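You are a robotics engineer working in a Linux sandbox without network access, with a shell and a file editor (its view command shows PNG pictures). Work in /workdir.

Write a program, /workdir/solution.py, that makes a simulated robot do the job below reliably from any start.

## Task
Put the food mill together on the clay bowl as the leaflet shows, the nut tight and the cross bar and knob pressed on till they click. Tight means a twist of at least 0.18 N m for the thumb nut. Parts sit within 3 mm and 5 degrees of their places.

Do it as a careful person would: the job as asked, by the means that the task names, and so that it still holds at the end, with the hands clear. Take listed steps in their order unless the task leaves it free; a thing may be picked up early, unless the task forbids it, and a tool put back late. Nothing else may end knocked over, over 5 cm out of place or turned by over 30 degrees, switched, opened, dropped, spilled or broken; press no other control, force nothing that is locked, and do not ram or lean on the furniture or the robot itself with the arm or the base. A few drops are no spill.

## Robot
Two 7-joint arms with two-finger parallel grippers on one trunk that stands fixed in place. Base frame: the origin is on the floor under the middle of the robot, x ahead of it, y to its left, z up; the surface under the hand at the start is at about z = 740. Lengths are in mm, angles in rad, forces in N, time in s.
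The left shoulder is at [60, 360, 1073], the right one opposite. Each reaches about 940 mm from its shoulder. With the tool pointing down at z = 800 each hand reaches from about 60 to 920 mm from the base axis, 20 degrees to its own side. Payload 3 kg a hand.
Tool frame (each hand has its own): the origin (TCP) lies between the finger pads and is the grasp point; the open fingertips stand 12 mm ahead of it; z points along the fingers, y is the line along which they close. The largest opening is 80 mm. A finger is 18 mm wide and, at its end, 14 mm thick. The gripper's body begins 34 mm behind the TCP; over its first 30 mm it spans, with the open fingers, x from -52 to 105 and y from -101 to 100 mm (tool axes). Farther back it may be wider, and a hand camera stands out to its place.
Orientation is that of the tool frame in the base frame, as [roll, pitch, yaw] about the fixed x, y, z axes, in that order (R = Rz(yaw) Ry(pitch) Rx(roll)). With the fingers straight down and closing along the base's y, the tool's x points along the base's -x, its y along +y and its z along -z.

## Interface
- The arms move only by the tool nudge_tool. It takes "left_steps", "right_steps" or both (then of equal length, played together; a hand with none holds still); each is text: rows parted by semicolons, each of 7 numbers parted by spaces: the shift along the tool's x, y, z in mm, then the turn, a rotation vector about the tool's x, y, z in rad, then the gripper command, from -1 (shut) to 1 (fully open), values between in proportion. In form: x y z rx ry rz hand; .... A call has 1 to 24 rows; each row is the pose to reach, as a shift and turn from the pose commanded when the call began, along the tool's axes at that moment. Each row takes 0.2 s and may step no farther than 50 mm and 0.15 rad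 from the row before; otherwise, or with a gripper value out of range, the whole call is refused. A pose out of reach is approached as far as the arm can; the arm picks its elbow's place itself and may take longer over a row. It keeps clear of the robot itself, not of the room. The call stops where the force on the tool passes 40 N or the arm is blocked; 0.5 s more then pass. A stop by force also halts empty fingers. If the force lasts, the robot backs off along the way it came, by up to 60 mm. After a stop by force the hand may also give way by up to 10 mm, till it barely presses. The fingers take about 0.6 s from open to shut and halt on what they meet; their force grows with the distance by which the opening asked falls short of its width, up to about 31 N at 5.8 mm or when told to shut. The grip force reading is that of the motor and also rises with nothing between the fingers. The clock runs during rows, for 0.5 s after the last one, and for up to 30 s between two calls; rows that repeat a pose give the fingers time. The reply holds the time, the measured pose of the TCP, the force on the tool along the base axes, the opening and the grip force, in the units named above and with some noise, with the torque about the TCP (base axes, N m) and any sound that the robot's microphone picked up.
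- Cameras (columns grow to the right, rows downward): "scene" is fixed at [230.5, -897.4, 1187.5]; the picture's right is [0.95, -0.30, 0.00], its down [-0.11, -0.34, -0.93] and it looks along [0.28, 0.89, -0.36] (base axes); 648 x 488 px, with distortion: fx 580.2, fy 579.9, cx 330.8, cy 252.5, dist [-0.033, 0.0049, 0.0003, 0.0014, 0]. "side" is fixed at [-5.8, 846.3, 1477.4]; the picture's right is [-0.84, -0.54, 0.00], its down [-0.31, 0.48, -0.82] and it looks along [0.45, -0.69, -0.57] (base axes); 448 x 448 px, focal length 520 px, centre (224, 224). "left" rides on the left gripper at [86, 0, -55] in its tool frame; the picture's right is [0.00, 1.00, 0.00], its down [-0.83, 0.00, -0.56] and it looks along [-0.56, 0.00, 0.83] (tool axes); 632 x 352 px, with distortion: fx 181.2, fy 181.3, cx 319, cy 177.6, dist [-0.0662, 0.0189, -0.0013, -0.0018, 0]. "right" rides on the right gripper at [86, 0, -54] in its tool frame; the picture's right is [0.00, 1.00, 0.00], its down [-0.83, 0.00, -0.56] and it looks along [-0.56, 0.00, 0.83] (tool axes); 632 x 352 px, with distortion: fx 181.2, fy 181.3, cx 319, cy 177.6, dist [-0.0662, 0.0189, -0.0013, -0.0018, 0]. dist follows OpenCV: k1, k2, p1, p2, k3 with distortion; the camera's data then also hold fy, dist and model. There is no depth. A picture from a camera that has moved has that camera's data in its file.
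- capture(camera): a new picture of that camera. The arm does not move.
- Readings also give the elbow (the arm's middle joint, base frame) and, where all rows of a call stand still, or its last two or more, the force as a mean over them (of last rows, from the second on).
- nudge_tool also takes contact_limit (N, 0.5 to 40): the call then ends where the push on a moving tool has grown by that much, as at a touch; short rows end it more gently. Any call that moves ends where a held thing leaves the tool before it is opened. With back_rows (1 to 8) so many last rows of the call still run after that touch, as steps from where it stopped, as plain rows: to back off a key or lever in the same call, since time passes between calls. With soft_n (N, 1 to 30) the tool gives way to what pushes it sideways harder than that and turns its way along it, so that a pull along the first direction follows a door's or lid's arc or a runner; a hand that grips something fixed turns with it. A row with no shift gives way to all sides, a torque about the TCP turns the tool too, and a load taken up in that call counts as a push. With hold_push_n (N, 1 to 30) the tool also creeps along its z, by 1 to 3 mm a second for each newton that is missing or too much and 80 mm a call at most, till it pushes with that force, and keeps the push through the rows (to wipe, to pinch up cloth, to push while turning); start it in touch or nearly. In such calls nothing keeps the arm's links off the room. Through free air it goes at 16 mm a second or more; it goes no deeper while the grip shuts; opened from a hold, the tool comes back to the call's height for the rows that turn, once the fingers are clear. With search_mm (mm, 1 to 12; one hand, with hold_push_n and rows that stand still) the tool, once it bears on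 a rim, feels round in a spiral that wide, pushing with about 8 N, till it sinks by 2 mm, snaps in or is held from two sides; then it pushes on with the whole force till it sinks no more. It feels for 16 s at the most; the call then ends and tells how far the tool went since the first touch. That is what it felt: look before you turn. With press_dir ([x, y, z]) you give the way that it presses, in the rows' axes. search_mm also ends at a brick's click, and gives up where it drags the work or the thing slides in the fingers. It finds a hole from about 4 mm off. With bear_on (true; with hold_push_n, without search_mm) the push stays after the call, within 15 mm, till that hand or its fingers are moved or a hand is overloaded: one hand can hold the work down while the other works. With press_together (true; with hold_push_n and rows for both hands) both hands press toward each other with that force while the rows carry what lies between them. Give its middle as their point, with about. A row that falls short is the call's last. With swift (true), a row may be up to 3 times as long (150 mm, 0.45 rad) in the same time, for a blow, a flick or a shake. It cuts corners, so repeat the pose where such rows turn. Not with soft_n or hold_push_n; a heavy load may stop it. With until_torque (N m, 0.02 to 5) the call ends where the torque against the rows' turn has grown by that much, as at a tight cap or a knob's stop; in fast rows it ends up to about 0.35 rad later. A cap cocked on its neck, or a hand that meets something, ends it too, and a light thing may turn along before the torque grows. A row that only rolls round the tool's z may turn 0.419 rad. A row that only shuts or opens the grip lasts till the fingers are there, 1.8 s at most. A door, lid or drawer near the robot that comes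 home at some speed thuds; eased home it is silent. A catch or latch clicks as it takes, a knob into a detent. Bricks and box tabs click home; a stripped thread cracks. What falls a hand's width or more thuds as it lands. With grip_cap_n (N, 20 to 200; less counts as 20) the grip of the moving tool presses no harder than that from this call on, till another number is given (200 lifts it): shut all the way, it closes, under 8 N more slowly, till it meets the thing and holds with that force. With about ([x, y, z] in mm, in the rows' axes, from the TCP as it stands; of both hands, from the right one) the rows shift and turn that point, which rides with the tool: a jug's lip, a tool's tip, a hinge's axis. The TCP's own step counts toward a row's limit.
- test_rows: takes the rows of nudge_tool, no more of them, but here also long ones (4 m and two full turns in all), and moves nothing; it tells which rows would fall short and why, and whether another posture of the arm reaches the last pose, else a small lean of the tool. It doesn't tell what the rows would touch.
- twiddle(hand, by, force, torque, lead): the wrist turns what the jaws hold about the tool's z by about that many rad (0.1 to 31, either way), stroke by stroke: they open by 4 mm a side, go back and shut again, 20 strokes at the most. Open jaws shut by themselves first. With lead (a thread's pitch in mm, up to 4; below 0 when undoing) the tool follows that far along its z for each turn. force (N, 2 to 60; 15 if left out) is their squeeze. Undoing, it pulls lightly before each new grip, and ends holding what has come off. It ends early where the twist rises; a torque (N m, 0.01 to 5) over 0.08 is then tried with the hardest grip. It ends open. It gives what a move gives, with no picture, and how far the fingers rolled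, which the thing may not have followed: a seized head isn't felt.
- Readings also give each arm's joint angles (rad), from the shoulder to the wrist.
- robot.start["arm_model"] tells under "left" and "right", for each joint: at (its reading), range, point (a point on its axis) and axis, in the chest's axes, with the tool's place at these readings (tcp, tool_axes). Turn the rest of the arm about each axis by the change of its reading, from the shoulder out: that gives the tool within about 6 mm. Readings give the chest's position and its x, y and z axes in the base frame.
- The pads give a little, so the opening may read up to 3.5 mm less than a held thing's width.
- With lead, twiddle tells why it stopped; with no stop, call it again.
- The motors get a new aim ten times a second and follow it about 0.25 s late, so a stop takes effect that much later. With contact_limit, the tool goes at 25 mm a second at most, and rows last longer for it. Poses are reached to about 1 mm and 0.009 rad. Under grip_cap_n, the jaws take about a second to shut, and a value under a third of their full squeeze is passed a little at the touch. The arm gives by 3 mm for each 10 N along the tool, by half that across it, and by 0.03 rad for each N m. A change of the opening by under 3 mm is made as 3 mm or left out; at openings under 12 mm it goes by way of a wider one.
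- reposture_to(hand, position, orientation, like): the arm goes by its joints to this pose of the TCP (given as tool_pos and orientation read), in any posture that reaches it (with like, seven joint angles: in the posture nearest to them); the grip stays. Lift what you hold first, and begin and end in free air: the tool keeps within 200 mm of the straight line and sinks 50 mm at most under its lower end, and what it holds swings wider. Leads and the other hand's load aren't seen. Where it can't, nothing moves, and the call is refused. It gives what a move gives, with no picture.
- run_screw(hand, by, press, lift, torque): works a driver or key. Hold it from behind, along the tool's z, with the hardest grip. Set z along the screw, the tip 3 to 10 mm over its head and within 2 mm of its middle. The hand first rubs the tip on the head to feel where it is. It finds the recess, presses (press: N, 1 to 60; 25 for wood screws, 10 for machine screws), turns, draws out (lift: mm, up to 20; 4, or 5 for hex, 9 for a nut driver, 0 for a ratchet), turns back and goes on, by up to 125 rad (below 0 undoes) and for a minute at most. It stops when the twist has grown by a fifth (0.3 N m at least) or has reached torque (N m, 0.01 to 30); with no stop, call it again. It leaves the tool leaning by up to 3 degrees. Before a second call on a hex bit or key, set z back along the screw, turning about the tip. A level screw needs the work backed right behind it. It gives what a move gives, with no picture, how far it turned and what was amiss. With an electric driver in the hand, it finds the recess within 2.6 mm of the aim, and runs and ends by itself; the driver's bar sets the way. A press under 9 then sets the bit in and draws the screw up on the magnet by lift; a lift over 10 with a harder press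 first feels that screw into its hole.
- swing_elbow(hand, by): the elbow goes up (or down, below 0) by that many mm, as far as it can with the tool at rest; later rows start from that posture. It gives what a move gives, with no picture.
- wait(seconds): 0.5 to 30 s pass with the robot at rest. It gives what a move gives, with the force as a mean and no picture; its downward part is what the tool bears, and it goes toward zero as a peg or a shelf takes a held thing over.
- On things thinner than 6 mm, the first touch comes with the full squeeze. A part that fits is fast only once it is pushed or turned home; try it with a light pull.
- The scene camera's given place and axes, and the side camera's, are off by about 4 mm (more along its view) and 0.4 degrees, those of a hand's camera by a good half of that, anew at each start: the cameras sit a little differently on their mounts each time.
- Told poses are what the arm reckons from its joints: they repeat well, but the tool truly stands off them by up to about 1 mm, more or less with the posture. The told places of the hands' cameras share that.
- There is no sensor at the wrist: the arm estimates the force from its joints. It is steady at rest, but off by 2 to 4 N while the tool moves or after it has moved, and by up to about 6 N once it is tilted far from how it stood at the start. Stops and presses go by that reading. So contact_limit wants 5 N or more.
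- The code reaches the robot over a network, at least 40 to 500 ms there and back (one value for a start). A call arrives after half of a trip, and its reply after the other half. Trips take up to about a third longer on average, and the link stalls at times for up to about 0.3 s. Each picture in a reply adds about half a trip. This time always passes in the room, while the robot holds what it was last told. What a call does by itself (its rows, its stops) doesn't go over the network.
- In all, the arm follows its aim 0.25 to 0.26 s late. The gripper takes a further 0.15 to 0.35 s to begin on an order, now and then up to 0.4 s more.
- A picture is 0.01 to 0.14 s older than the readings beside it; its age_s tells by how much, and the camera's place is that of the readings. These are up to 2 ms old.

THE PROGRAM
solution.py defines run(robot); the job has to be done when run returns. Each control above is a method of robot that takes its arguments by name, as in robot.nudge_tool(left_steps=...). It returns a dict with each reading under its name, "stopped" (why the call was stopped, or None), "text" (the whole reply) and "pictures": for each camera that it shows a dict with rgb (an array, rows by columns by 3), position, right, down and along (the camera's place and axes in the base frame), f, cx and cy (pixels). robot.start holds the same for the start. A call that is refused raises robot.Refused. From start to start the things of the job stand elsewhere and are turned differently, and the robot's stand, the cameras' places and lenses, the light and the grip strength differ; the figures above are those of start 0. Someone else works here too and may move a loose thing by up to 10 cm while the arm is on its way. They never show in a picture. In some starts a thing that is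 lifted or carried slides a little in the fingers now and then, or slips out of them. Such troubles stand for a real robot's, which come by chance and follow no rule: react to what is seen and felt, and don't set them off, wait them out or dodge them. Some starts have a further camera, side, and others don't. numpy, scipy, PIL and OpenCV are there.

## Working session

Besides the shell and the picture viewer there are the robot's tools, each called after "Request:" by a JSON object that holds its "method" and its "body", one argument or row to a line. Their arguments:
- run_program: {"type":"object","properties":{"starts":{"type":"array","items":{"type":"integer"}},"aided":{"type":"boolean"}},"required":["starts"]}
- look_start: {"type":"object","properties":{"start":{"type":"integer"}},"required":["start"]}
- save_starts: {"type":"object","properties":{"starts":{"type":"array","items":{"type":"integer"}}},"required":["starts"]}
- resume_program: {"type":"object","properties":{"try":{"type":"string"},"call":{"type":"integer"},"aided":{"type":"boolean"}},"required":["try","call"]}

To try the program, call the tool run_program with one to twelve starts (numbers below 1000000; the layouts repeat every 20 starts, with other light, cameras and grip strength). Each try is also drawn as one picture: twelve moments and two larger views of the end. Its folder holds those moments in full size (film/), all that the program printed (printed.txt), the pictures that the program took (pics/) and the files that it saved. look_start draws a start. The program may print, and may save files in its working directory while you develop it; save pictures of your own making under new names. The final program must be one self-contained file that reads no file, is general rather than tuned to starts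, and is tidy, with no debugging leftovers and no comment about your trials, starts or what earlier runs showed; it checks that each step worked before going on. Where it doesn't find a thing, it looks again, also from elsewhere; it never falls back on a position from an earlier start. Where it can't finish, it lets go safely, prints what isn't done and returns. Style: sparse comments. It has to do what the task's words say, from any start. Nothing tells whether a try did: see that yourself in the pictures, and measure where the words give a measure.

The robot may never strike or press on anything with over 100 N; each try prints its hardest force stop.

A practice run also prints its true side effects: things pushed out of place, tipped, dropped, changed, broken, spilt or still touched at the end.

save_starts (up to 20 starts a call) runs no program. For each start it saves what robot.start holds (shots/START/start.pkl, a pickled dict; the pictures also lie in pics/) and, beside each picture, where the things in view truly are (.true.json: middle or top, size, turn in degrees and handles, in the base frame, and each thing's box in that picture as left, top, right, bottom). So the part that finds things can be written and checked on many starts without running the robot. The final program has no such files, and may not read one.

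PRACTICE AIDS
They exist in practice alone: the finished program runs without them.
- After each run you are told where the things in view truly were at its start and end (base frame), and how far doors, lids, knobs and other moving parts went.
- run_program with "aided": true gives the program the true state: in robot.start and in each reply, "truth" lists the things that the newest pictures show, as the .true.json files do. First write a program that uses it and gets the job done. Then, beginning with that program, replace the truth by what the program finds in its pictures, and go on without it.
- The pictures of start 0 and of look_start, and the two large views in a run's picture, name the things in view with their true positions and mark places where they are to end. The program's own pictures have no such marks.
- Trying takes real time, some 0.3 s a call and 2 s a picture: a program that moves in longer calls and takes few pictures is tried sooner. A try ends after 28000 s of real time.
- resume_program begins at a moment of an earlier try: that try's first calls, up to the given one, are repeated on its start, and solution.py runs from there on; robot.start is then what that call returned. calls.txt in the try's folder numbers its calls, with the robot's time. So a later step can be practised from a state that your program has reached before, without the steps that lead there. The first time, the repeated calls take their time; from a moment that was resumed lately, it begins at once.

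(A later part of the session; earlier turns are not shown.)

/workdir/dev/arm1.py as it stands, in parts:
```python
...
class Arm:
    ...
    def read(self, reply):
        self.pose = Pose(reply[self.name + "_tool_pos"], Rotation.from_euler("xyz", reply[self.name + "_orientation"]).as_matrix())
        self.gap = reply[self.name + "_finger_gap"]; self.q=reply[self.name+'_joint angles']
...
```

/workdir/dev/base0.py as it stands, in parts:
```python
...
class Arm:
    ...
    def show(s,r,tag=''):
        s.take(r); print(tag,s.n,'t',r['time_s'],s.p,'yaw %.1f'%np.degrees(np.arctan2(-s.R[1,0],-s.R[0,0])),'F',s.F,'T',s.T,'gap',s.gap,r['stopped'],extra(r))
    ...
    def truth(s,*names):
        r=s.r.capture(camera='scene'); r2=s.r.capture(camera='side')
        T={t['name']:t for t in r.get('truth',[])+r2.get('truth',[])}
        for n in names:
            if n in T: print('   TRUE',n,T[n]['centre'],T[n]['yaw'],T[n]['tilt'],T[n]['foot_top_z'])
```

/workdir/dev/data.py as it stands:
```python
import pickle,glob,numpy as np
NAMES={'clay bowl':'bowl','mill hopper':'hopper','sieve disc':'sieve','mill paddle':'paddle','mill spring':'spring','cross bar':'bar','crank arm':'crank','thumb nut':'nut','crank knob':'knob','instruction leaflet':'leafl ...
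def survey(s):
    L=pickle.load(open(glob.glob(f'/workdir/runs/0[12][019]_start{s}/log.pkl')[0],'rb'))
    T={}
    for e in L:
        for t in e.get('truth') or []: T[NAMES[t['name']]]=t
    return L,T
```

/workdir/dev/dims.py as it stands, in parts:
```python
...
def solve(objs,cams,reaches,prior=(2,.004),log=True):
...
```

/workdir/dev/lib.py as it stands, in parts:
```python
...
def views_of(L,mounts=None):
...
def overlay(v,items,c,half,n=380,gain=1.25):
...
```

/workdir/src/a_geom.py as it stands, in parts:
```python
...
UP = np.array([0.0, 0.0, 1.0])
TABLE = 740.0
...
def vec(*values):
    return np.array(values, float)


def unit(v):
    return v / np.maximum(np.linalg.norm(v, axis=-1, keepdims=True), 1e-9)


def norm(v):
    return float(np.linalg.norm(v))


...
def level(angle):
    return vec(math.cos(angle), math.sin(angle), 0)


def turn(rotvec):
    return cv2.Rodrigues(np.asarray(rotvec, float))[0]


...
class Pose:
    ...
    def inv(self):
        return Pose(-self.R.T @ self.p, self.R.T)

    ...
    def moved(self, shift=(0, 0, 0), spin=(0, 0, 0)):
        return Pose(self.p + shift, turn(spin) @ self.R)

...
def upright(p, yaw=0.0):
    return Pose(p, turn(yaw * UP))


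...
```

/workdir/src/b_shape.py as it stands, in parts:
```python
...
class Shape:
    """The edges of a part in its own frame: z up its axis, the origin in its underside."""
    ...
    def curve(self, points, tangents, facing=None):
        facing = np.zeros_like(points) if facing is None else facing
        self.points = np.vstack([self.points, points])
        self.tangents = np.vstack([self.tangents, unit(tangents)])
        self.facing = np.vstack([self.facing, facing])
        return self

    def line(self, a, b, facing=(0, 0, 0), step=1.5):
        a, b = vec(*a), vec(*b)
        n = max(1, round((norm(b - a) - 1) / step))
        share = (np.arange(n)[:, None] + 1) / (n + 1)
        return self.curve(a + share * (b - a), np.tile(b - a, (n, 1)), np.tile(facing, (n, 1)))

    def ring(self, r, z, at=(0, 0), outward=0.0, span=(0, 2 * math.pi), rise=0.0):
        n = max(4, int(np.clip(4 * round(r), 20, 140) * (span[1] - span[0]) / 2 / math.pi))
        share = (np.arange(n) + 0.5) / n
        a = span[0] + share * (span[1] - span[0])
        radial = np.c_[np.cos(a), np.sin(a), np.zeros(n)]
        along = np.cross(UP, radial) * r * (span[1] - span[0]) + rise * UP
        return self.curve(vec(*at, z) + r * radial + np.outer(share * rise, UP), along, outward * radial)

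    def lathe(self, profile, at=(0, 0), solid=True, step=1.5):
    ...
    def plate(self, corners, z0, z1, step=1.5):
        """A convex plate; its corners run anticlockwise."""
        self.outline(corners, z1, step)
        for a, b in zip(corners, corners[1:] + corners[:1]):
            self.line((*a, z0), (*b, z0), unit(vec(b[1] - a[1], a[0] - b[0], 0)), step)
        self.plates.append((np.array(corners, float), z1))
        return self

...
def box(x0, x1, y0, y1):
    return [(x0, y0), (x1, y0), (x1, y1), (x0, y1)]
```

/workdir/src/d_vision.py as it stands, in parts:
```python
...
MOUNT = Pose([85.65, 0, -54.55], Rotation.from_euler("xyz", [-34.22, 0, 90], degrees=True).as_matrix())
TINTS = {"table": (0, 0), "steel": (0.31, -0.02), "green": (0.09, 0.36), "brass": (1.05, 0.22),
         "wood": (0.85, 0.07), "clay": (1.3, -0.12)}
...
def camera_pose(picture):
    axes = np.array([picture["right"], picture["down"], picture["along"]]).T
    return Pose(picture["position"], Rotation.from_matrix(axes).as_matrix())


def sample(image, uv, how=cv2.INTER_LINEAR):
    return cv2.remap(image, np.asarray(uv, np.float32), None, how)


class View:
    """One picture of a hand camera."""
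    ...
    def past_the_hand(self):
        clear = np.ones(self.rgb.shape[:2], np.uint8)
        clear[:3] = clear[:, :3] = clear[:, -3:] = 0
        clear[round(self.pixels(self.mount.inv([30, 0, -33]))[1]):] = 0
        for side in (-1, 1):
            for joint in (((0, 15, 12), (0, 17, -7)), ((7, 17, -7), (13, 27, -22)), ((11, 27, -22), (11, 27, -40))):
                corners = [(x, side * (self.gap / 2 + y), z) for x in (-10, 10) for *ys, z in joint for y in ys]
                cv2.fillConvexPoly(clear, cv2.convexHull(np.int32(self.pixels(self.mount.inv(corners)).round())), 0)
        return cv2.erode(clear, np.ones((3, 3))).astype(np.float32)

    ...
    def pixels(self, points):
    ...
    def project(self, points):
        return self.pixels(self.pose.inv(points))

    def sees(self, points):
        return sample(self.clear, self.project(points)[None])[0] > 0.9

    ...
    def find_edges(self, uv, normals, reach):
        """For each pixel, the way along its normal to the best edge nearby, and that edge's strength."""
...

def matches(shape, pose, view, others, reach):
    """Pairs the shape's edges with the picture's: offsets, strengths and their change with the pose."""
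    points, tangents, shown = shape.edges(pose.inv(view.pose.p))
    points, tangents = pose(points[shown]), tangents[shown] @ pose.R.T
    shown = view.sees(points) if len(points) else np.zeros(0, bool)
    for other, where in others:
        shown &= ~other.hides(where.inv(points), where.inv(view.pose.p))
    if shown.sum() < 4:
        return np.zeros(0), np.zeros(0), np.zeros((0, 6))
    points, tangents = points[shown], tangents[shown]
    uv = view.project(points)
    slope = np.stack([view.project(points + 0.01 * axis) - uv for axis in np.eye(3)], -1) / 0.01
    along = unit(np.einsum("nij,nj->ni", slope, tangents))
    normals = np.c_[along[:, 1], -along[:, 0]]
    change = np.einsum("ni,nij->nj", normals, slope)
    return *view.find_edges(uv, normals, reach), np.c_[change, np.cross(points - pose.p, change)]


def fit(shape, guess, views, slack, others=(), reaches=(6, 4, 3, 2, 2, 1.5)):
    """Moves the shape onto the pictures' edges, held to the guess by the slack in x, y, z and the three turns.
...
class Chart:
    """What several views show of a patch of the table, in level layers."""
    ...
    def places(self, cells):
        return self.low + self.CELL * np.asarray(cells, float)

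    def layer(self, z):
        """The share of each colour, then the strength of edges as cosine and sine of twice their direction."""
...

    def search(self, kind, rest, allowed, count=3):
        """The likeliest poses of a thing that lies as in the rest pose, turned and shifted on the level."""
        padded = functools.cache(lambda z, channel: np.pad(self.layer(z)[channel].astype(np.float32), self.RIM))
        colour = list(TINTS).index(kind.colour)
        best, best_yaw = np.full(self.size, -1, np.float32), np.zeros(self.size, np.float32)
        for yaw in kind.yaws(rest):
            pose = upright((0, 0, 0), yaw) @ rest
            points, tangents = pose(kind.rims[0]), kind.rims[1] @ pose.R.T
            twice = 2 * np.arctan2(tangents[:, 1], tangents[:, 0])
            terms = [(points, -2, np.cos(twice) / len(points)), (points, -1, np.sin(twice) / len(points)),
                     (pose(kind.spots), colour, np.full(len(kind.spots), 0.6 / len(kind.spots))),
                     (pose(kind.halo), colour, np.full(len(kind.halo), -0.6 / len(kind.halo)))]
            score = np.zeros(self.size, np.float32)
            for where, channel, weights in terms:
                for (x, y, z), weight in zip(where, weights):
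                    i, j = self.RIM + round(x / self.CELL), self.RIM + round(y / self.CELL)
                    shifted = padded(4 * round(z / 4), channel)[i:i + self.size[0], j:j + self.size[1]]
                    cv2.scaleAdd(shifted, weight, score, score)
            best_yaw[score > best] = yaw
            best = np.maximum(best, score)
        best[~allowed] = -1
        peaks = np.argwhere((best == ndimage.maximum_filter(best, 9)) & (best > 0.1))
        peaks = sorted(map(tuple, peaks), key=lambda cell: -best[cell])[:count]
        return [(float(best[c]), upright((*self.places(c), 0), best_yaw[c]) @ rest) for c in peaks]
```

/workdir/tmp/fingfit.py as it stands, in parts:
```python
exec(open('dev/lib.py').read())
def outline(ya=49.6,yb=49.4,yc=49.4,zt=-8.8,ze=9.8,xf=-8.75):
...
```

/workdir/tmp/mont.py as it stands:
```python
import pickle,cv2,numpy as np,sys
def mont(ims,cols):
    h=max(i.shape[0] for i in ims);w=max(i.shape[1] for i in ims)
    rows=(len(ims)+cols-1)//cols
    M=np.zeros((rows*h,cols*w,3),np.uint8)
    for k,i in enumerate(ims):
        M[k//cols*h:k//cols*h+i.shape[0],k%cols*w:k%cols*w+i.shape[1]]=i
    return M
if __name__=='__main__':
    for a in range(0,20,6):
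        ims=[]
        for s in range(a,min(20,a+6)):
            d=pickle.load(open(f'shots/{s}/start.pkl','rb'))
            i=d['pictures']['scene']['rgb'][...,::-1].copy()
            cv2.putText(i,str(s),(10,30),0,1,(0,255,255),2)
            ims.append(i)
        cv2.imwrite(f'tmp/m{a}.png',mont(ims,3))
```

View /workdir/tmp/a.png

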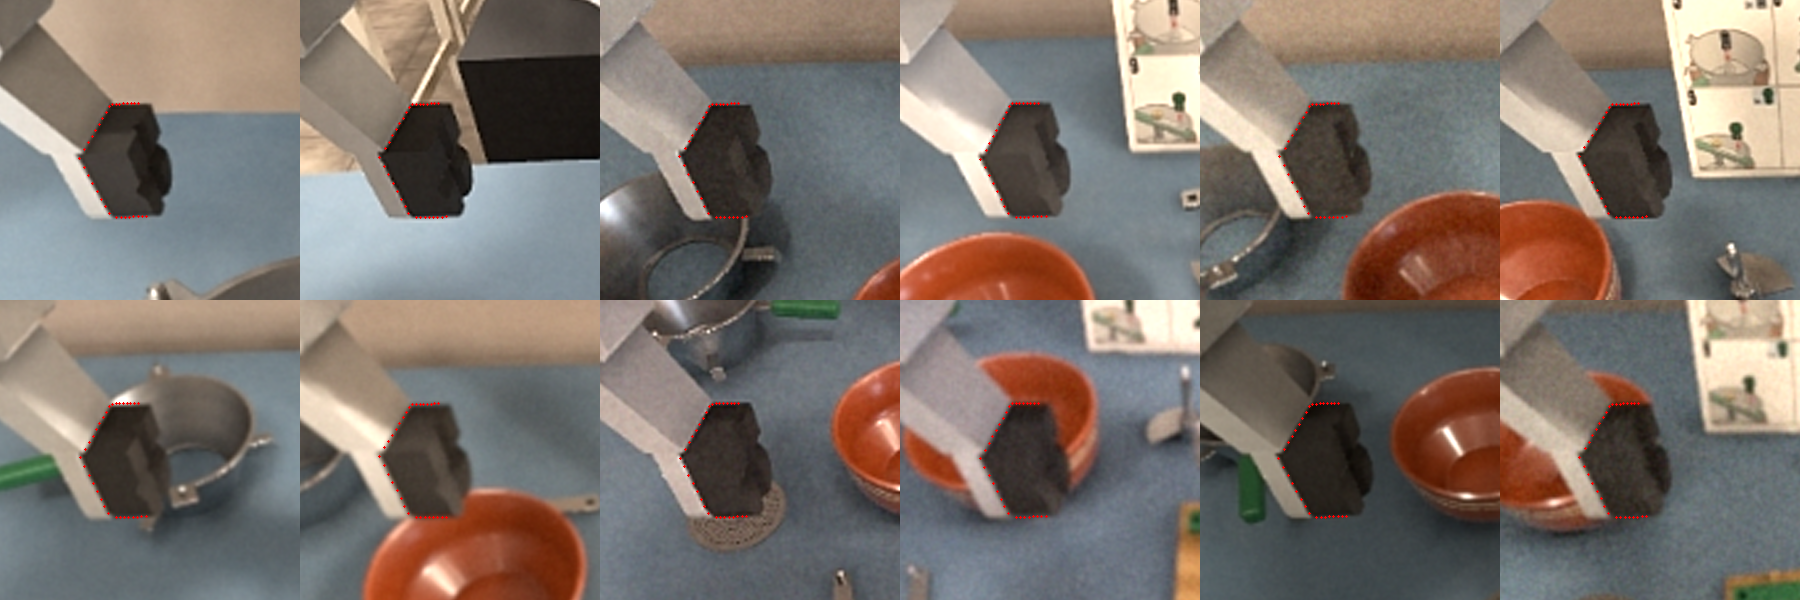

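```bash
cd /workdir
python3 - <<'E'
import re
s=open('src/d_vision.py').read()
s=s.replace('''def matches(shape''','''def calibrate(views):
    """The camera's true place on the hand, from where the dark pads of the open fingers show."""
    edges = (((8.2, 49.9, -4.2), (8.2, 49.8, 9.1), (0, 1, 0)), ((7, 48.9, -5.15), (-8.3, 48.9, -5.15), (0, 1, 0)),
             ((-9.3, 43, -5.15), (-9.3, 48, -5.15), (-1, 0, 0)), ((8.2, 42, 10.15), (8.2, 48.5, 10.15), (0, 0, 1)))
    outside, inside = (np.vstack([(np.linspace(a, b, 8) + k * vec(*out)) * (1, side, 1)
                                  for a, b, out in edges for side in (-1, 1)]) for k in (0.5, -0.5))
    grey = cv2.GaussianBlur(np.mean([view.rgb.mean(2) for view in views], 0), (0, 0), 0.6)
    shift = np.zeros(3)
    for step in (1, 0.2, 0.05):
        shifts = shift + step * np.mgrid[-8:9, -8:9, -8:9].reshape(3, -1).T
        light, dark = (sample(grey, views[0].pixels(MOUNT.inv(points - shifts[:, None])), cv2.INTER_CUBIC)
                       for points in (outside, inside))
        shift = shifts[np.sqrt(np.maximum(light - dark, 0)).sum(1).argmax()]
    return MOUNT.moved(shift)


def matches(shape''')
s=s.replace("self.mount.inv([30, 0, -33])","self.mount.inv([20, 0, -33])")
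open('src/d_vision.py','w').write(s)
s=open('dev/lib.py').read()
s+='''
def cviews(L):
    V=views_of(L); M={c:calibrate([v for v in V if v.cam==c and v.gap>79]) for c in {v.cam for v in V}}
    return views_of(L,M)
def gsolve(f,D,items,reaches,free=(0,1,5),log=True):
    """items: list of [pose, views]"""
    n=len(D); m=len(free)
    for reach in reaches:
        N=n+m*len(items); H=np.eye(N)*.02; G=np.zeros(N); sh=f(**D); alts=[f(**{**D,k:D[k]+1e-4}) for k in D]; rr=[]
        for i,(pose,V) in enumerate(items):
            idx=np.r_[0:n,n+m*i:n+m*i+m]
            for v in V:
                eye=pose.inv(v.pose.p); P,T,ok=sh.edges(eye); ok&=v.sees(pose(P))
                if ok.sum()<5: continue
                W=pose(P[ok]); uv=v.project(W); t=unit(v.project(pose(P[ok]+.1*T[ok]))-uv); nn=np.c_[t[:,1],-t[:,0]]
                off,w=v.find_edges(uv,nn,reach); w=w/(1+(off/(reach/4))**2); J=[]
                for a in alts:
                    P2=a.edges(eye)[0]; J.append(((v.project(pose(P2[ok]))-uv)*nn).sum(1)/1e-4 if len(P2)==len(P) else 0*off)
                for k in free:
                    e=np.zeros(6); e[k]=1e-5; J.append(((v.project(pose.moved(e[:3],e[3:])(P[ok]))-uv)*nn).sum(1)/1e-5)
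                J=np.array(J).T; H[np.ix_(idx,idx)]+=J.T@(J*w[:,None]); G[idx]+=J.T@(w*off); rr+=list(off[w>.1])
        x=np.linalg.solve(H,G)
        for i,k in enumerate(D): D[k]+=x[i]
        for i,it in enumerate(items): e=np.zeros(6); e[list(free)]=x[n+m*i:n+m*i+m]; it[0]=it[0].moved(e[:3],e[3:])
    if log: print({k:round(float(v),2) for k,v in D.items()},'res %.2f'%np.median(np.abs(rr)))
def tpose(t,z=740): return upright((*t['centre'][:2],z),np.radians(t['yaw']))
'''
open('dev/lib.py','w').write(s)
E
cat > tmp/b.py <<'E'
exec(open('dev/lib.py').read())
S=[]
for s in (31,27,38,20):
    L,T=survey(s); S.append((cviews(L),T))
def leaf(w=210,y0=-96.5,z0=3,y1=70,z1=265):
    sh=Shape(); c=[(-w,y0,z0),(w,y0,z0),(w,y1,z1),(-w,y1,z1)]
    for a,b in zip(c,c[1:]+c[:1]): sh.curve(np.linspace(a,b,30),np.tile(vec(*b)-a,(30,1)))
    return sh
def board(L=135,w=75,a=-83,b=-33,c=41,h=3.5,l=71,px=101,py=-42):
    s=Shape()
    for p,q in zip(box(-L,L,-w,w),np.roll(box(-L,L,-w,w),1,0)): s.curve(np.linspace((*p,7),(*q,7),30),np.tile((*(q-p),0),(30,1)))
    for x in (a,b,c):
        for k in (-1,1): s.line((x+k*h,-66,15),(x+k*h,66,15),step=6)
    return s.ring(6,17,(px,py))
ims=[]
D=dict(w=210,y0=-96.5,y1=65,z1=265); it=[[tpose(T['leaflet']),V] for V,T in S]; gsolve(leaf,D,it,[20,14,10,6,4,3],free=())
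for p,V in it[:3]: ims.append(overlay(V[8],[(leaf(**D),p)],p([0,0,100]),330,500,1))
D=dict(L=135,w=75,a=-83,b=-33,c=41,h=3.5,px=101,py=-42); it=[[tpose(T['board']),V] for V,T in S]; gsolve(board,D,it,[4,3,2,2,2])
for p,V in it[:3]: ims.append(overlay(V[7],[(board(**D),p)],p([0,0,0]),170,500,1))
cv2.imwrite('tmp/a.png',mont(ims,3))
for s in range(20):
    t=pickle.load(open('tmp/truth.pkl','rb'))[s]; b=tpose(t['board']); print(s,t['board']['size'],t['leaflet']['size'],t['bowl']['size'],b.inv(t['bar']['centre']),t['bar']['yaw']-t['board']['yaw'],t['board']['yaw'])
E
python3 tmp/b.py
```

```text
{'w': 210.92, 'y0': -96.32, 'y1': 54.06, 'z1': 265.47} res 0.49
{'L': 134.96, 'w': 74.79, 'a': -84.97, 'b': -34.84, 'c': 39.97, 'h': 3.86, 'px': 100.83, 'py': -41.34} res 0.42
0 [270.0, 150.0, 17.0] [420.0, 193.0, 265.0] [190.0, 190.0, 81.0] [-20.3  40.1  19. ] 0.0 -96.0
1 [270.0, 150.0, 17.0] [420.0, 193.0, 265.0] [190.0, 190.0, 81.0] [-20.01  39.86  19.  ] 0.0 -97.0
2 [270.0, 150.0, 17.0] [420.0, 193.0, 265.0] [190.0, 190.0, 81.0] [-19.63  39.71  19.  ] 0.0 -88.0
3 [270.0, 150.0, 17.0] [420.0, 193.0, 265.0] [190.0, 190.0, 81.0] [-20.32  39.36  19.  ] 0.0 -89.0
4 [270.0, 150.0, 17.0] [420.0, 193.0, 265.0] [190.0, 190.0, 81.0] [-21.    39.41  19.  ] 0.0 -84.0
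5 [270.0, 150.0, 17.0] [420.0, 193.0, 265.0] [190.0, 190.0, 81.0] [-20.3   39.77  19.  ] 0.0 -83.0
6 [270.0, 150.0, 17.0] [420.0, 193.0, 265.0] [190.0, 190.0, 81.0] [-20.6   39.95  19.  ] 0.0 -85.0
7 [270.0, 150.0, 17.0] [420.0, 193.0, 265.0] [190.0, 190.0, 81.0] [-19.63  39.71  19.  ] 0.0 -88.0
8 [270.0, 150.0, 17.0] [420.0, 193.0, 265.0] [190.0, 190.0, 81.0] [-20.  40.  19.] 0.0 -90.0
9 [270.0, 150.0, 17.0] [420.0, 193.0, 265.0] [190.0, 190.0, 81.0] [-19.71  40.66  19.  ] 0.0 -91.0
10 [270.0, 150.0, 17.0] [420.0, 193.0, 265.0] [190.0, 190.0, 81.0] [-19.63  39.71  19.  ] 0.0 -88.0
11 [270.0, 150.0, 17.0] [420.0, 193.0, 265.0] [190.0, 190.0, 81.0] [-19.93  40.1   19.  ] 0.0 -87.0
12 [270.0, 150.0, 17.0] [420.0, 193.0, 265.0] [190.0, 190.0, 81.0] [-19.7   39.66  19.  ] 0.0 -91.0
13 [270.0, 150.0, 17.0] [420.0, 193.0, 265.0] [190.0, 190.0, 81.0] [-20.59  40.74  19.  ] 0.0 -88.0
14 [270.0, 150.0, 17.0] [420.0, 193.0, 265.0] [190.0, 190.0, 81.0] [-19.59  40.71  19.  ] 0.0 -88.0
15 [270.0, 150.0, 17.0] [420.0, 193.0, 265.0] [190.0, 190.0, 81.0] [-19.  40.  19.] 0.0 -90.0
16 [270.0, 150.0, 17.0] [420.0, 193.0, 265.0] [190.0, 190.0, 81.0] [-20.  40.  19.] 0.0 -90.0
17 [270.0, 150.0, 17.0] [420.0, 193.0, 265.0] [190.0, 190.0, 81.0] [-19.63  39.71  19.  ] 0.0 -88.0
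18 [270.0, 150.0, 17.0] [420.0, 193.0, 265.0] [190.0, 190.0, 81.0] [-19.12  40.05  19.  ] 0.0 -93.0
19 [270.0, 150.0, 17.0] [420.0, 193.0, 265.0] [190.0, 190.0, 81.0] [-19.13  39.85  19.  ] 0.0 -78.0
```

View /workdir/tmp/a.png

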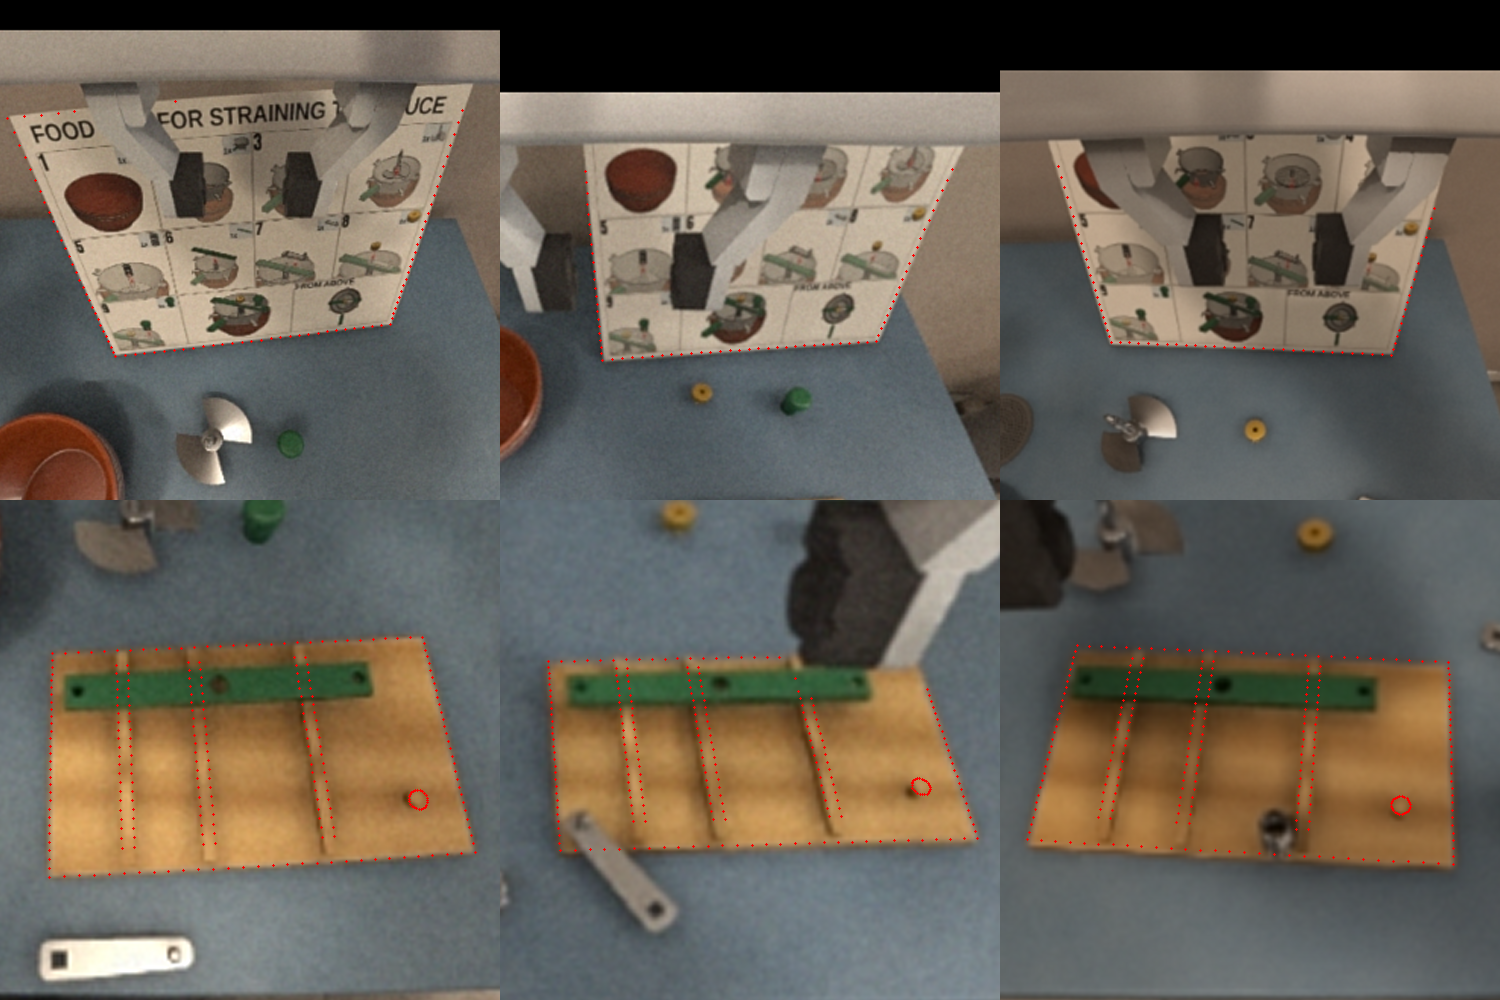

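```bash
cd /workdir && cat > tmp/a.py <<'E'
exec(open('dev/lib.py').read())
ims=[]
B=[((-9.5,9.5),(40,54.5),(-7,12)),((-10.5,10.5),(46,67),(-34,-7)),((-32,32),(-102,102),(-128,-34)),((-52,-30),(-15,15),(-90,-45)),((72,118),(-15,15),(-88,-46)),((30,80),(-8,8),(-110,-70)),((-55,55),(-55,55),(-280,-100))]
for s,cam,h in ((0,'scene','right'),(5,'scene','right'),(0,'side','left'),(9,'scene','right'),(3,'scene','left'),(14,'scene','right')):
    d=pickle.load(open(f'shots/{s}/start.pkl','rb'))
    if cam not in d['pictures']: continue
    p=d['pictures'][cam]; tool=Pose(d[h+'_tool_pos'],Rotation.from_euler('xyz',d[h+'_orientation']).as_matrix())
    v=View(p,camera_pose(p),Pose(),80,0); u,w=v.project(tool([20,0,-70])); k=3
    im=cv2.warpAffine(np.ascontiguousarray(p['rgb'][...,::-1]),np.array([[k,0,300-k*u],[0,k,250-k*w]]),(600,500),flags=cv2.INTER_CUBIC)
    im=np.clip(im*1.3,0,255).astype(np.uint8)
    for b in B:
        C=np.array(list(itertools.product(*b)),float); q=(v.project(tool(C))-(u,w))*k+(300,250)
        for i in range(8):
            for j in (1,2,4):
                if not i&j: cv2.line(im,tuple(map(int,q[i])),tuple(map(int,q[i|j])),(0,0,255),1)
    ims.append(im)
cv2.imwrite('tmp/a.png',mont(ims,3))
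E
python3 tmp/a.py
```

```text
(no output)
```

View /workdir/tmp/a.png

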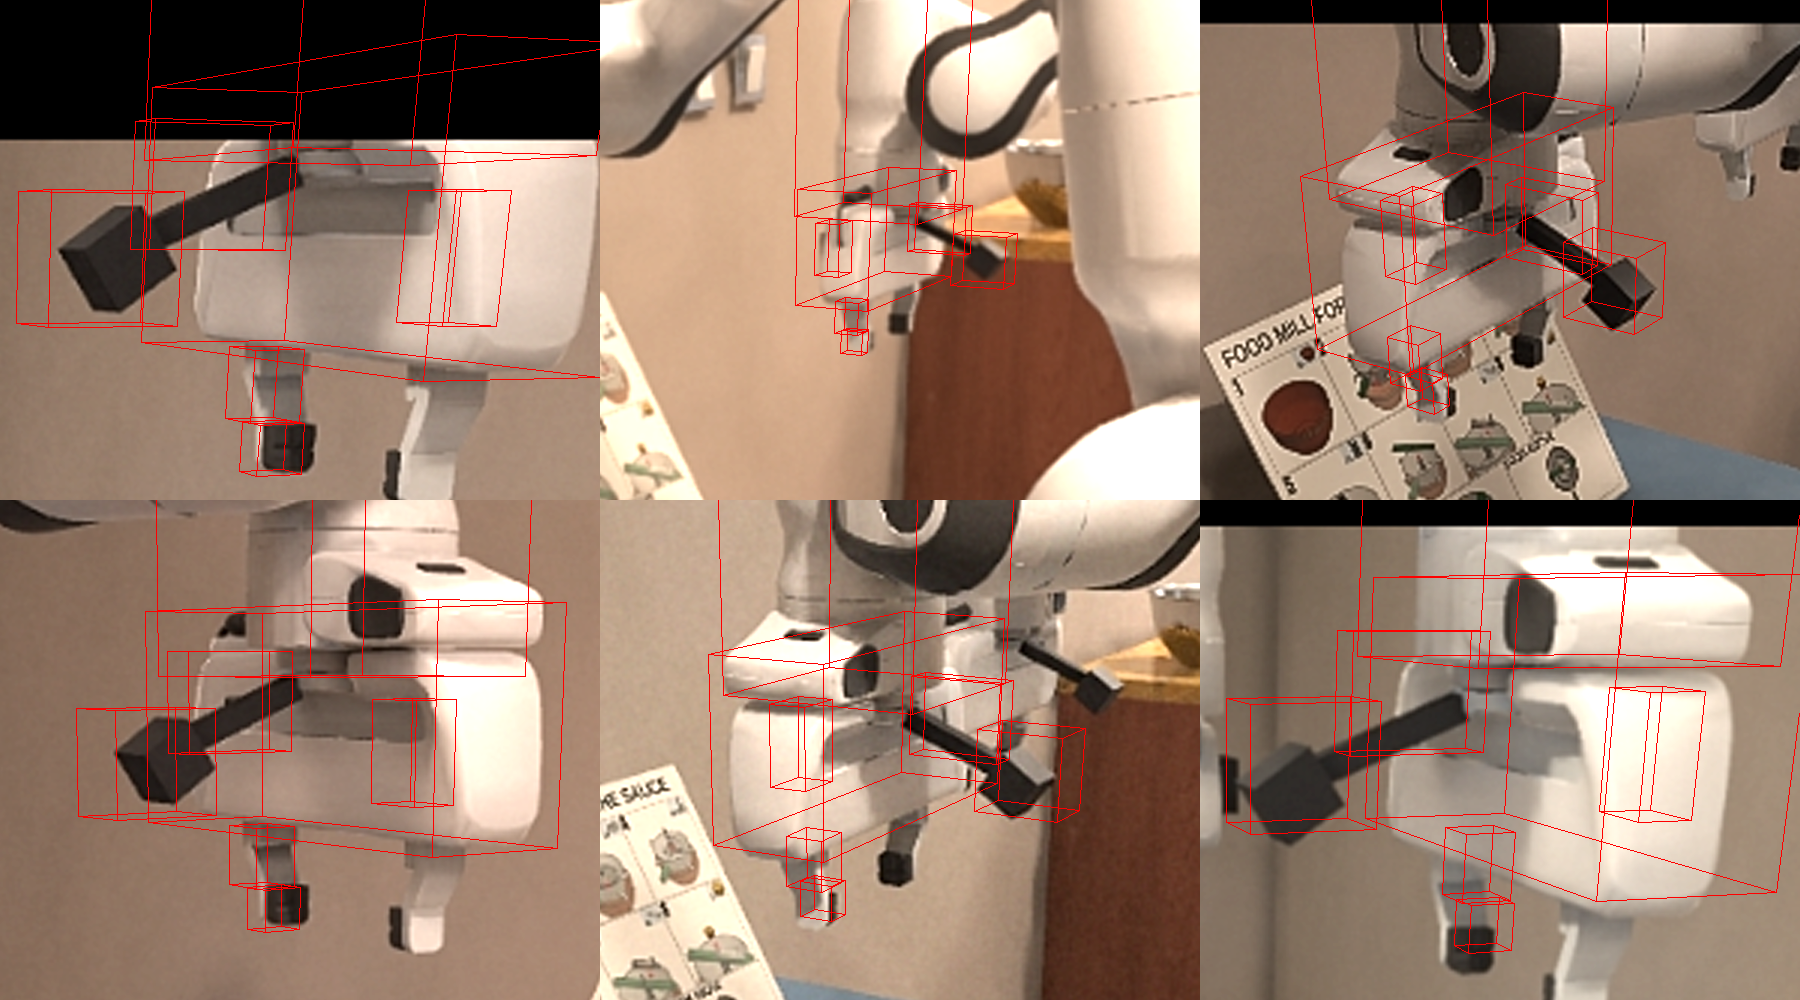

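```bash
cd /workdir && python3 - <<'E'
s=open('src/b_shape.py').read()
s+='''

def slab(x0, x1, y0, y1, z, step=5):
    """Points on a level rectangle."""
    xs, ys = (np.linspace(a, b, math.ceil((b - a) / step) + 1) for a, b in ((x0, x1), (y0, y1)))
    return np.array(list(itertools.product(xs, ys, [z])))


def turned(profile, at=(0, 0), step=5):
    """Points on a turned surface."""
    line = np.vstack([np.linspace(a, b, math.ceil(math.dist(a, b) / step) + 1) for a, b in zip(profile, profile[1:])])
    return np.array([vec(*at, z) + r * level(a) for r, z in line
                     for a in np.linspace(0, 2 * math.pi, math.ceil(7 * r / step) + 2)[1:]])
'''
open('src/b_shape.py','w').write(s)
E
cat > src/c_parts.py <<'E'


# ---------------------------------------------------------------- the things

ROUND = 24
LYING = (math.pi / 2, 0, 0)
CRANK_PIN = 68.0
WALL_LEAN = 0.405


class Kind:
    """A thing's looks and bulk. Turns tells in how many yaws it is the same."""

    def __init__(self, name, colour, turns, shape, bulk, patch=None, heights=(0, 7, 15)):
        self.name, self.colour, self.turns, self.shape, self.bulk = name, colour, turns, shape, np.vstack(bulk)
        self.patch = self.bulk if patch is None else patch
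        self.rests = [upright((0, 0, TABLE + z)) for z in heights]

    def template(self, rest):
        """The edges as seen from above, spots of the thing's colour, and a halo round them."""
        patch = rest(self.patch)
        points, tangents, shown = self.shape.edges(rest.inv(patch.mean(0) + 3000 * UP))
        picked = np.flatnonzero(shown)[::max(1, shown.sum() // 45)]
        tops = {tuple(cell): point for point in patch[patch[:, 2].argsort()] for cell in [(point[:2] / 4).round()]}
        tops = np.array([tops[cell] for cell in sorted(tops)])
        corners = cv2.convexHull(np.float32(tops[:, :2]))[:, 0]
        outline = np.vstack([np.linspace(a, b, math.ceil(math.dist(a, b) / 2), endpoint=False)
                             for a, b in zip(corners, np.roll(corners, 1, 0))])
        outward = unit(np.roll(outline, 2, 0) - np.roll(outline, -2, 0)) @ [[0, -1], [1, 0]]
        halo = (outline + 7 * outward)[::max(1, len(outline) // 16)]
        nearest = np.linalg.norm(halo[:, None] - tops[:, :2], axis=2).argmin(1)
        spots = np.random.default_rng(0).permutation(tops)[:24]
        spots[:, :2] -= 1.5 * unit(spots[:, :2] - tops[:, :2].mean(0))
        return rest(points[picked]), tangents[picked] @ rest.R.T, spots, np.c_[halo, tops[nearest, 2]]

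    def yaws(self, rest):
        if self.turns == ROUND and rest.tilt < 0.1:
            return [0.0]
        span = 2 * math.pi / (self.turns if rest.tilt < 0.1 else 1)
        return np.linspace(0, span, math.ceil(span * np.linalg.norm(self.bulk, axis=1).max() / 7), endpoint=False)


def bowl_kind():
    shape = Shape().ring(95.1, 79.5).ring(89.1, 79.5)
    return Kind("bowl", "clay", ROUND, shape, [turned([(50, 0), (80, 35), (95, 70), (95, 81), (89, 81)])],
                turned([(0, 8), (45, 8), (75, 38), (92, 80)]), heights=(0,))


def hopper_kind():
    shape = Shape().ring(82.4, 69.4).ring(48, 2.7)
    shape.wells.append((82.4, 86.5, 69.4))
    handle = slab(-11, 11, -190, -99, 66)
    bulk = [turned([(48, 2), (56, 2), (82.4, 64), (86.5, 69.4), (82.4, 69.4)]), handle + 8 * UP, handle - 12 * UP,
            slab(-5, 5, -99, -86, 69)]
    for k in (-1, 1):
        shape.ring(86.5, 69.4, span=(k * 0.16, k * (math.pi - 0.16))[::k])
        shape.line((k * 103.3, -11.4, 69.4), (k * 103.3, 11.4, 69.4)).lathe([(3.5, 70), (3.5, 79)], (k * 95, 0))
        shape.line((k * 10.5, -108, 66), (k * 10.5, -180, 66), step=4)
        for y in (-11.4, 11.4):
            shape.line((k * 87, y, 69.4), (k * 103.3, y, 69.4))
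        bulk += [slab(-8, 8, -11.4, 11.4, 69.4) + (k * 95, 0, 0), turned([(3.5, 72), (3.5, 81)], (k * 95, 0))]
    bulk += [upright((0, 0, 0), math.radians(a))(slab(68, 105, -7, 7, z)) for a in (-30, 90, 210) for z in (18, 32)]
    return Kind("hopper", "green", 1, shape, bulk, handle, heights=(0,))


def sieve_kind():
    shape = Shape().ring(54, 2.4).lathe([(6, 3), (6, 18)]).ring(6, 18.5).ring(3.9, 21)
    return Kind("sieve", "steel", ROUND, shape, [turned([(54, 0), (54, 2.4), (6, 2.4), (6, 21), (0, 21)])])


def paddle_kind():
    shape = Shape().lathe([(12.7, 12), (12.7, 26)]).ring(12.7, 27).lathe([(6, 26), (6, 74)]).ring(6, 74)
    shape.outline(box(-4.15, 4.15, -4.15, 4.15), 81.3).lathe([(3, 81), (3, 91)]).ring(1.9, 92)
    bulk = [turned([(12.7, 0), (12.7, 27), (6, 27), (6, 80), (3, 81), (3, 92)], step=4)]
    for start in (0, math.pi):
        shape.ring(50, 2.1, span=(start, start + 2), rise=16.8)
        for a, z in ((start, 2.1), (start + 2, 18.9)):
            shape.line(15 * level(a) + z * UP, 49 * level(a) + z * UP)
        bulk += [[r * level(start + a) + (2.1 + 8.4 * a) * UP for r in range(15, 51, 5) for a in np.linspace(0, 2, r // 2)]]
    return Kind("paddle", "steel", 2, shape, bulk)


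def spring_kind():
    shape = Shape().lathe([(9.5, 1), (9.5, 34)]).ring(9.5, 33.5).ring(9.5, 1)
    return Kind("spring", "steel", ROUND, shape, [turned([(9.7, 0), (9.7, 35), (7.5, 35)], step=3)])


def bar_kind():
    shape = Shape().plate(box(-103.4, 103.4, -12, 12), 0, 8, step=3)
    shape.ring(4.25, 8, (95, 0)).ring(4.25, 8, (-95, 0)).ring(6.8, 8)
    return Kind("bar", "green", 2, shape, [slab(-104, 104, -12, 12, z, 4) for z in (0, 8)])


def crank_kind():
    pin = (CRANK_PIN, 0)
    shape = Shape().outline(box(-4.8, 4.8, -4.8, 4.8), 7.5).lathe([(4, 8), (4, 24)], pin).ring(4, 24.5, pin)
    shape.ring(2.5, 26, pin).line((-11, -5, 7.5), (-11, 5, 7.5)).line((78, -3, 7.5), (78, 3, 7.5))
    for k in (-1, 1):
        shape.line((-5, k * 10.6, 7.5), (73, k * 7.9, 7.5)).line((-5, k * 10.6, 0), (73, k * 7.9, 0), (0, k, 0))
    shape.plates.append((np.array([(-10, -10.5), (77, -7.6), (77, 7.6), (-10, 10.5)]), 7.5))
    bulk = [slab(-11, 78, -9, 9, z, 4) for z in (0, 7.5)] + [turned([(4, 10), (4, 26)], pin, step=3)]
    return Kind("crank", "steel", 1, shape, bulk)


def nut_kind():
    shape = Shape().ring(12.7, 15).ring(3.25, 15).lathe([(12.7, 0), (12.7, 15)]).ring(12.7, 0)
    return Kind("nut", "brass", ROUND, shape, [turned([(12.7, 0), (12.7, 15), (4, 15)], step=3)])


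def knob_kind():
    profile = [(11.7, 0), (11.7, 18.6), (15.6, 24.3), (15.6, 32), (15, 36), (12.5, 38)]
    shape = Shape().lathe(profile, step=2).ring(11.7, 0).ring(15.6, 32).ring(15, 36).ring(12.5, 38)
    return Kind("knob", "green", ROUND, shape, [turned(profile + [(0, 38)], step=3)])


def board_kind():
    shape = Shape().outline(box(-135, 135, -75, 75), 7, step=8)
    top = slab(-135, 135, -75, 75, 7)
    bulk = [top, turned([(6, 7), (6, 17), (0, 17)], (100, -41))]
    for x in (-85, -35, 40):
        shape.line((x - 4, -66, 15), (x - 4, 66, 15), step=8).line((x + 4, -66, 15), (x + 4, 66, 15), step=8)
        bulk.append(slab(x - 4, x + 4, -71, 71, 15))
    return Kind("board", "wood", 1, shape, bulk, top, heights=(0,))


def leaflet_kind():
    lean = Pose((0, -96.5, 3), turn([1.05, 0, 0]))
    shape = Shape().line((-210, -96.5, 3), (210, -96.5, 3), step=10)
    for x in (-210, 210):
        shape.line(lean((x, 0, 0)), lean((x, 130, 0)), step=10)
    bulk = [lean(slab(-211, 211, 0, 303, 0, 8)), slab(-211, 211, -96, 96, 4, 12)]
    return Kind("leaflet", "steel", 1, shape, bulk, lean(slab(-210, 210, 0, 40, 0)), heights=(0,))


BOWL, HOPPER, SIEVE, PADDLE, SPRING = bowl_kind(), hopper_kind(), sieve_kind(), paddle_kind(), spring_kind()
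BAR, CRANK, NUT, KNOB, BOARD, LEAFLET = bar_kind(), crank_kind(), nut_kind(), knob_kind(), board_kind(), leaflet_kind()
E
python3 - <<'E'
s=open('/workdir/src/d_vision.py').read()
a=s.index('    def search(self')
s=s[:a]+'''    def search(self, kind, rest, allowed, count=3):
        """The likeliest poses of a thing that lies as in the rest pose, turned and shifted on the level."""
        rows, columns = np.nonzero(allowed)
        if not len(rows):
            return []
        corner, size = np.array([rows.min(), columns.min()]), (np.ptp(rows) + 1, np.ptp(columns) + 1)
        padded = functools.cache(lambda z, channel: np.pad(self.layer(z)[channel].astype(np.float32), self.RIM))
        colour = list(TINTS).index(kind.colour)
        points, tangents, spots, halo = kind.template(rest)
        best, best_yaw = np.full(size, -1, np.float32), np.zeros(size, np.float32)
        for yaw in kind.yaws(rest):
            spin = upright((0, 0, 0), yaw)
            twice = 2 * (np.arctan2(tangents[:, 1], tangents[:, 0]) + yaw)
            terms = ((points, -2, np.cos(twice)), (points, -1, np.sin(twice)),
                     (spots, colour, np.full(len(spots), 0.6)), (halo, colour, np.full(len(halo), -0.6)))
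            score = np.zeros(size, np.float32)
            for where, channel, weights in terms:
                cells = (self.RIM + corner + spin(where)[:, :2] / self.CELL).round().astype(int)
                for (i, j), z, weight in zip(cells, where[:, 2], weights / len(where)):
                    cv2.scaleAdd(padded(4 * round(z / 4), channel)[i:i + size[0], j:j + size[1]], weight, score, score)
            best_yaw[score > best] = yaw
            best = np.maximum(best, score)
        best[~allowed[corner[0]:, corner[1]:][:size[0], :size[1]]] = -1
        peaks = np.argwhere((best == ndimage.maximum_filter(best, 9)) & (best > 0.1))
        peaks = sorted(map(tuple, peaks), key=lambda cell: -best[cell])[:count]
        return [(float(best[c]), upright((*self.places(corner + c), 0), best_yaw[c]) @ rest) for c in peaks]
'''
open('/workdir/src/d_vision.py','w').write(s)
E
cat > tmp/det.py <<'E'
exec(open('dev/lib.py').read())
K=[BOWL,HOPPER,BOARD,LEAFLET,BAR,SIEVE,PADDLE,KNOB,NUT,CRANK,SPRING]
def centre(k,pose): return pose((k.bulk.min(0)+k.bulk.max(0))/2)
for s in map(int,sys.argv[1:]):
    L,T=survey(s); t0=time.process_time(); V=cviews(L); ch=Chart(V,(200,-650),(1150,750)); print('start',s,'%.1f'%(time.process_time()-t0))
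    free=np.ones(ch.size,bool)
    for k in K:
        t0=time.process_time(); C=sorted((c for r in k.rests for c in ch.search(k,r,free)),key=lambda c:-c[0])[:5]; t1=time.process_time()
        out=''
        for sc,p in C[:4]:
            W=sorted(V,key=lambda v:norm(v.pose.p-p.p))[:6]
            q,sup=fit(k.shape,p,W,(6,6,3,.02,.02,.1))
            e=norm((centre(k,q)-T[k.name]['centre'])[:2]); out+=f" | {sc:.2f} {sup:.2f} e{e:.0f} z{q.p[2]-740:.0f}"
        print(f"{k.name:8s} {t1-t0:.1f} {time.process_time()-t1:.1f}",out)
E
python3 tmp/det.py 31 24
```

```text
start 31 2.4
bowl     6.8 0.1  | 0.77 0.66 e0 z-1 | 0.33 0.12 e20 z-1 | 0.31 0.12 e41 z-0
hopper   2.2 0.2  | 1.01 0.58 e1 z-0 | 0.50 0.09 e212 z1 | 0.41 0.14 e679 z1
board    1.8 0.1  | 1.02 0.58 e1 z-2 | 0.70 0.39 e51 z0 | 0.70 0.45 e44 z-2
leaflet  8.4 0.1  | 0.95 0.87 e1 z2 | 0.71 0.59 e33 z3 | 0.69 0.57 e107 z2
bar      1.5 0.2  | 1.12 0.68 e1 z14 | 1.01 0.68 e1 z14 | 0.94 0.48 e11 z15 | 0.91 0.48 e13 z15
sieve    0.1 0.2  | 0.59 0.65 e1 z-0 | 0.54 0.65 e1 z0 | 0.45 0.43 e6 z7 | 0.42 0.41 e246 z1
paddle   2.7 0.3  | 0.49 0.55 e1 z-2 | 0.32 0.55 e1 z-1 | 0.28 0.12 e618 z2 | 0.28 0.10 e576 z11
knob     1.2 0.2  | 0.55 0.55 e1 z-0 | 0.39 0.14 e311 z11 | 0.38 0.18 e309 z10 | 0.37 0.24 e240 z16
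nut      0.6 0.1  | 0.52 0.75 e1 z-0 | 0.50 0.76 e1 z-1 | 0.46 0.42 e1 z13 | 0.46 0.32 e364 z7
crank    2.2 0.2  | 0.97 0.84 e0 z-1 | 0.90 0.52 e2 z-7 | 0.81 0.52 e3 z3 | 0.81 0.83 e0 z0
spring   0.1 0.1  | 0.48 0.44 e376 z6 | 0.46 0.26 e103 z7 | 0.44 0.25 e104 z10 | 0.42 0.47 e375 z1
start 24 2.2
bowl     6.5 0.2  | 0.74 0.56 e1 z1 | 0.27 0.28 e8 z1 | 0.26 0.16 e17 z-3
hopper   2.3 0.3  | 0.77 0.48 e1 z-0 | 0.43 0.06 e201 z-0 | 0.42 0.05 e210 z-1
board    1.9 0.1  | 1.01 0.64 e1 z-1 | 0.70 0.44 e44 z-1 | 0.69 0.32 e51 z-2
leaflet  8.3 0.1  | 0.88 0.89 e2 z2 | 0.70 0.60 e749 z-1 | 0.69 0.67 e621 z-0
bar      1.5 0.2  | 1.09 0.67 e0 z14 | 0.95 0.67 e0 z14 | 0.72 0.63 e0 z14 | 0.62 0.25 e51 z0
sieve    0.1 0.2  | 0.53 0.58 e0 z1 | 0.46 0.57 e0 z1 | 0.42 0.57 e0 z1 | 0.30 0.23 e184 z3
paddle   2.6 0.4  | 0.41 0.46 e1 z-1 | 0.30 0.46 e1 z-1 | 0.26 0.13 e470 z-1 | 0.25 0.13 e478 z7
knob     1.1 0.2  | 0.48 0.53 e1 z0 | 0.31 0.24 e175 z-2 | 0.30 0.25 e175 z-2 | 0.29 0.26 e172 z19
nut      0.6 0.2  | 0.39 0.66 e1 z1 | 0.38 0.34 e1 z15 | 0.37 0.66 e1 z0 | 0.33 0.25 e211 z7
crank    2.3 0.2  | 0.82 0.53 e1 z1 | 0.76 0.39 e2 z1 | 0.60 0.34 e251 z-5 | 0.52 0.34 e1007 z6
spring   0.1 0.2  | 0.34 0.19 e320 z13 | 0.28 0.31 e278 z-4 | 0.27 0.18 e356 z8 | 0.23 0.21 e321 z9
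```

```bash
cd /workdir && cat > tmp/a.py <<'E'
exec(open('dev/lib.py').read())
ims=[]
for s in (31,24,38,26,34):
    L,T=survey(s); V=cviews(L); c=vec(*T['spring']['centre']); ch=Chart(V,c[:2]-48,c[:2]+48)
    W=[v for v in sorted(V,key=lambda v:norm(v.pose.p-c)) if v.sees(c[None])[0]][:4]
    ims+=[overlay(v,[],c,45,200,1.2) for v in W]+[np.zeros((200,200,3),np.uint8)]*(4-len(W))
    for z in (744,756,772):
        l=ch.layer(z).astype(np.float32); ims.append(cv2.resize(np.uint8(np.dstack([l[0],l[1],l[3]+l[4]]).clip(0,1)*255),(200,200),interpolation=0))
    for z in (744,772):
        l=ch.layer(z).astype(np.float32); ims.append(cv2.resize(np.uint8(np.dstack([l[-1]/2+.5,l[-2]/2+.5,l[0]*0+.5]).clip(0,1)*255),(200,200),interpolation=0))
cv2.imwrite('tmp/a.png',mont(ims,9))
E
python3 tmp/a.py
```

```text
(no output)
```

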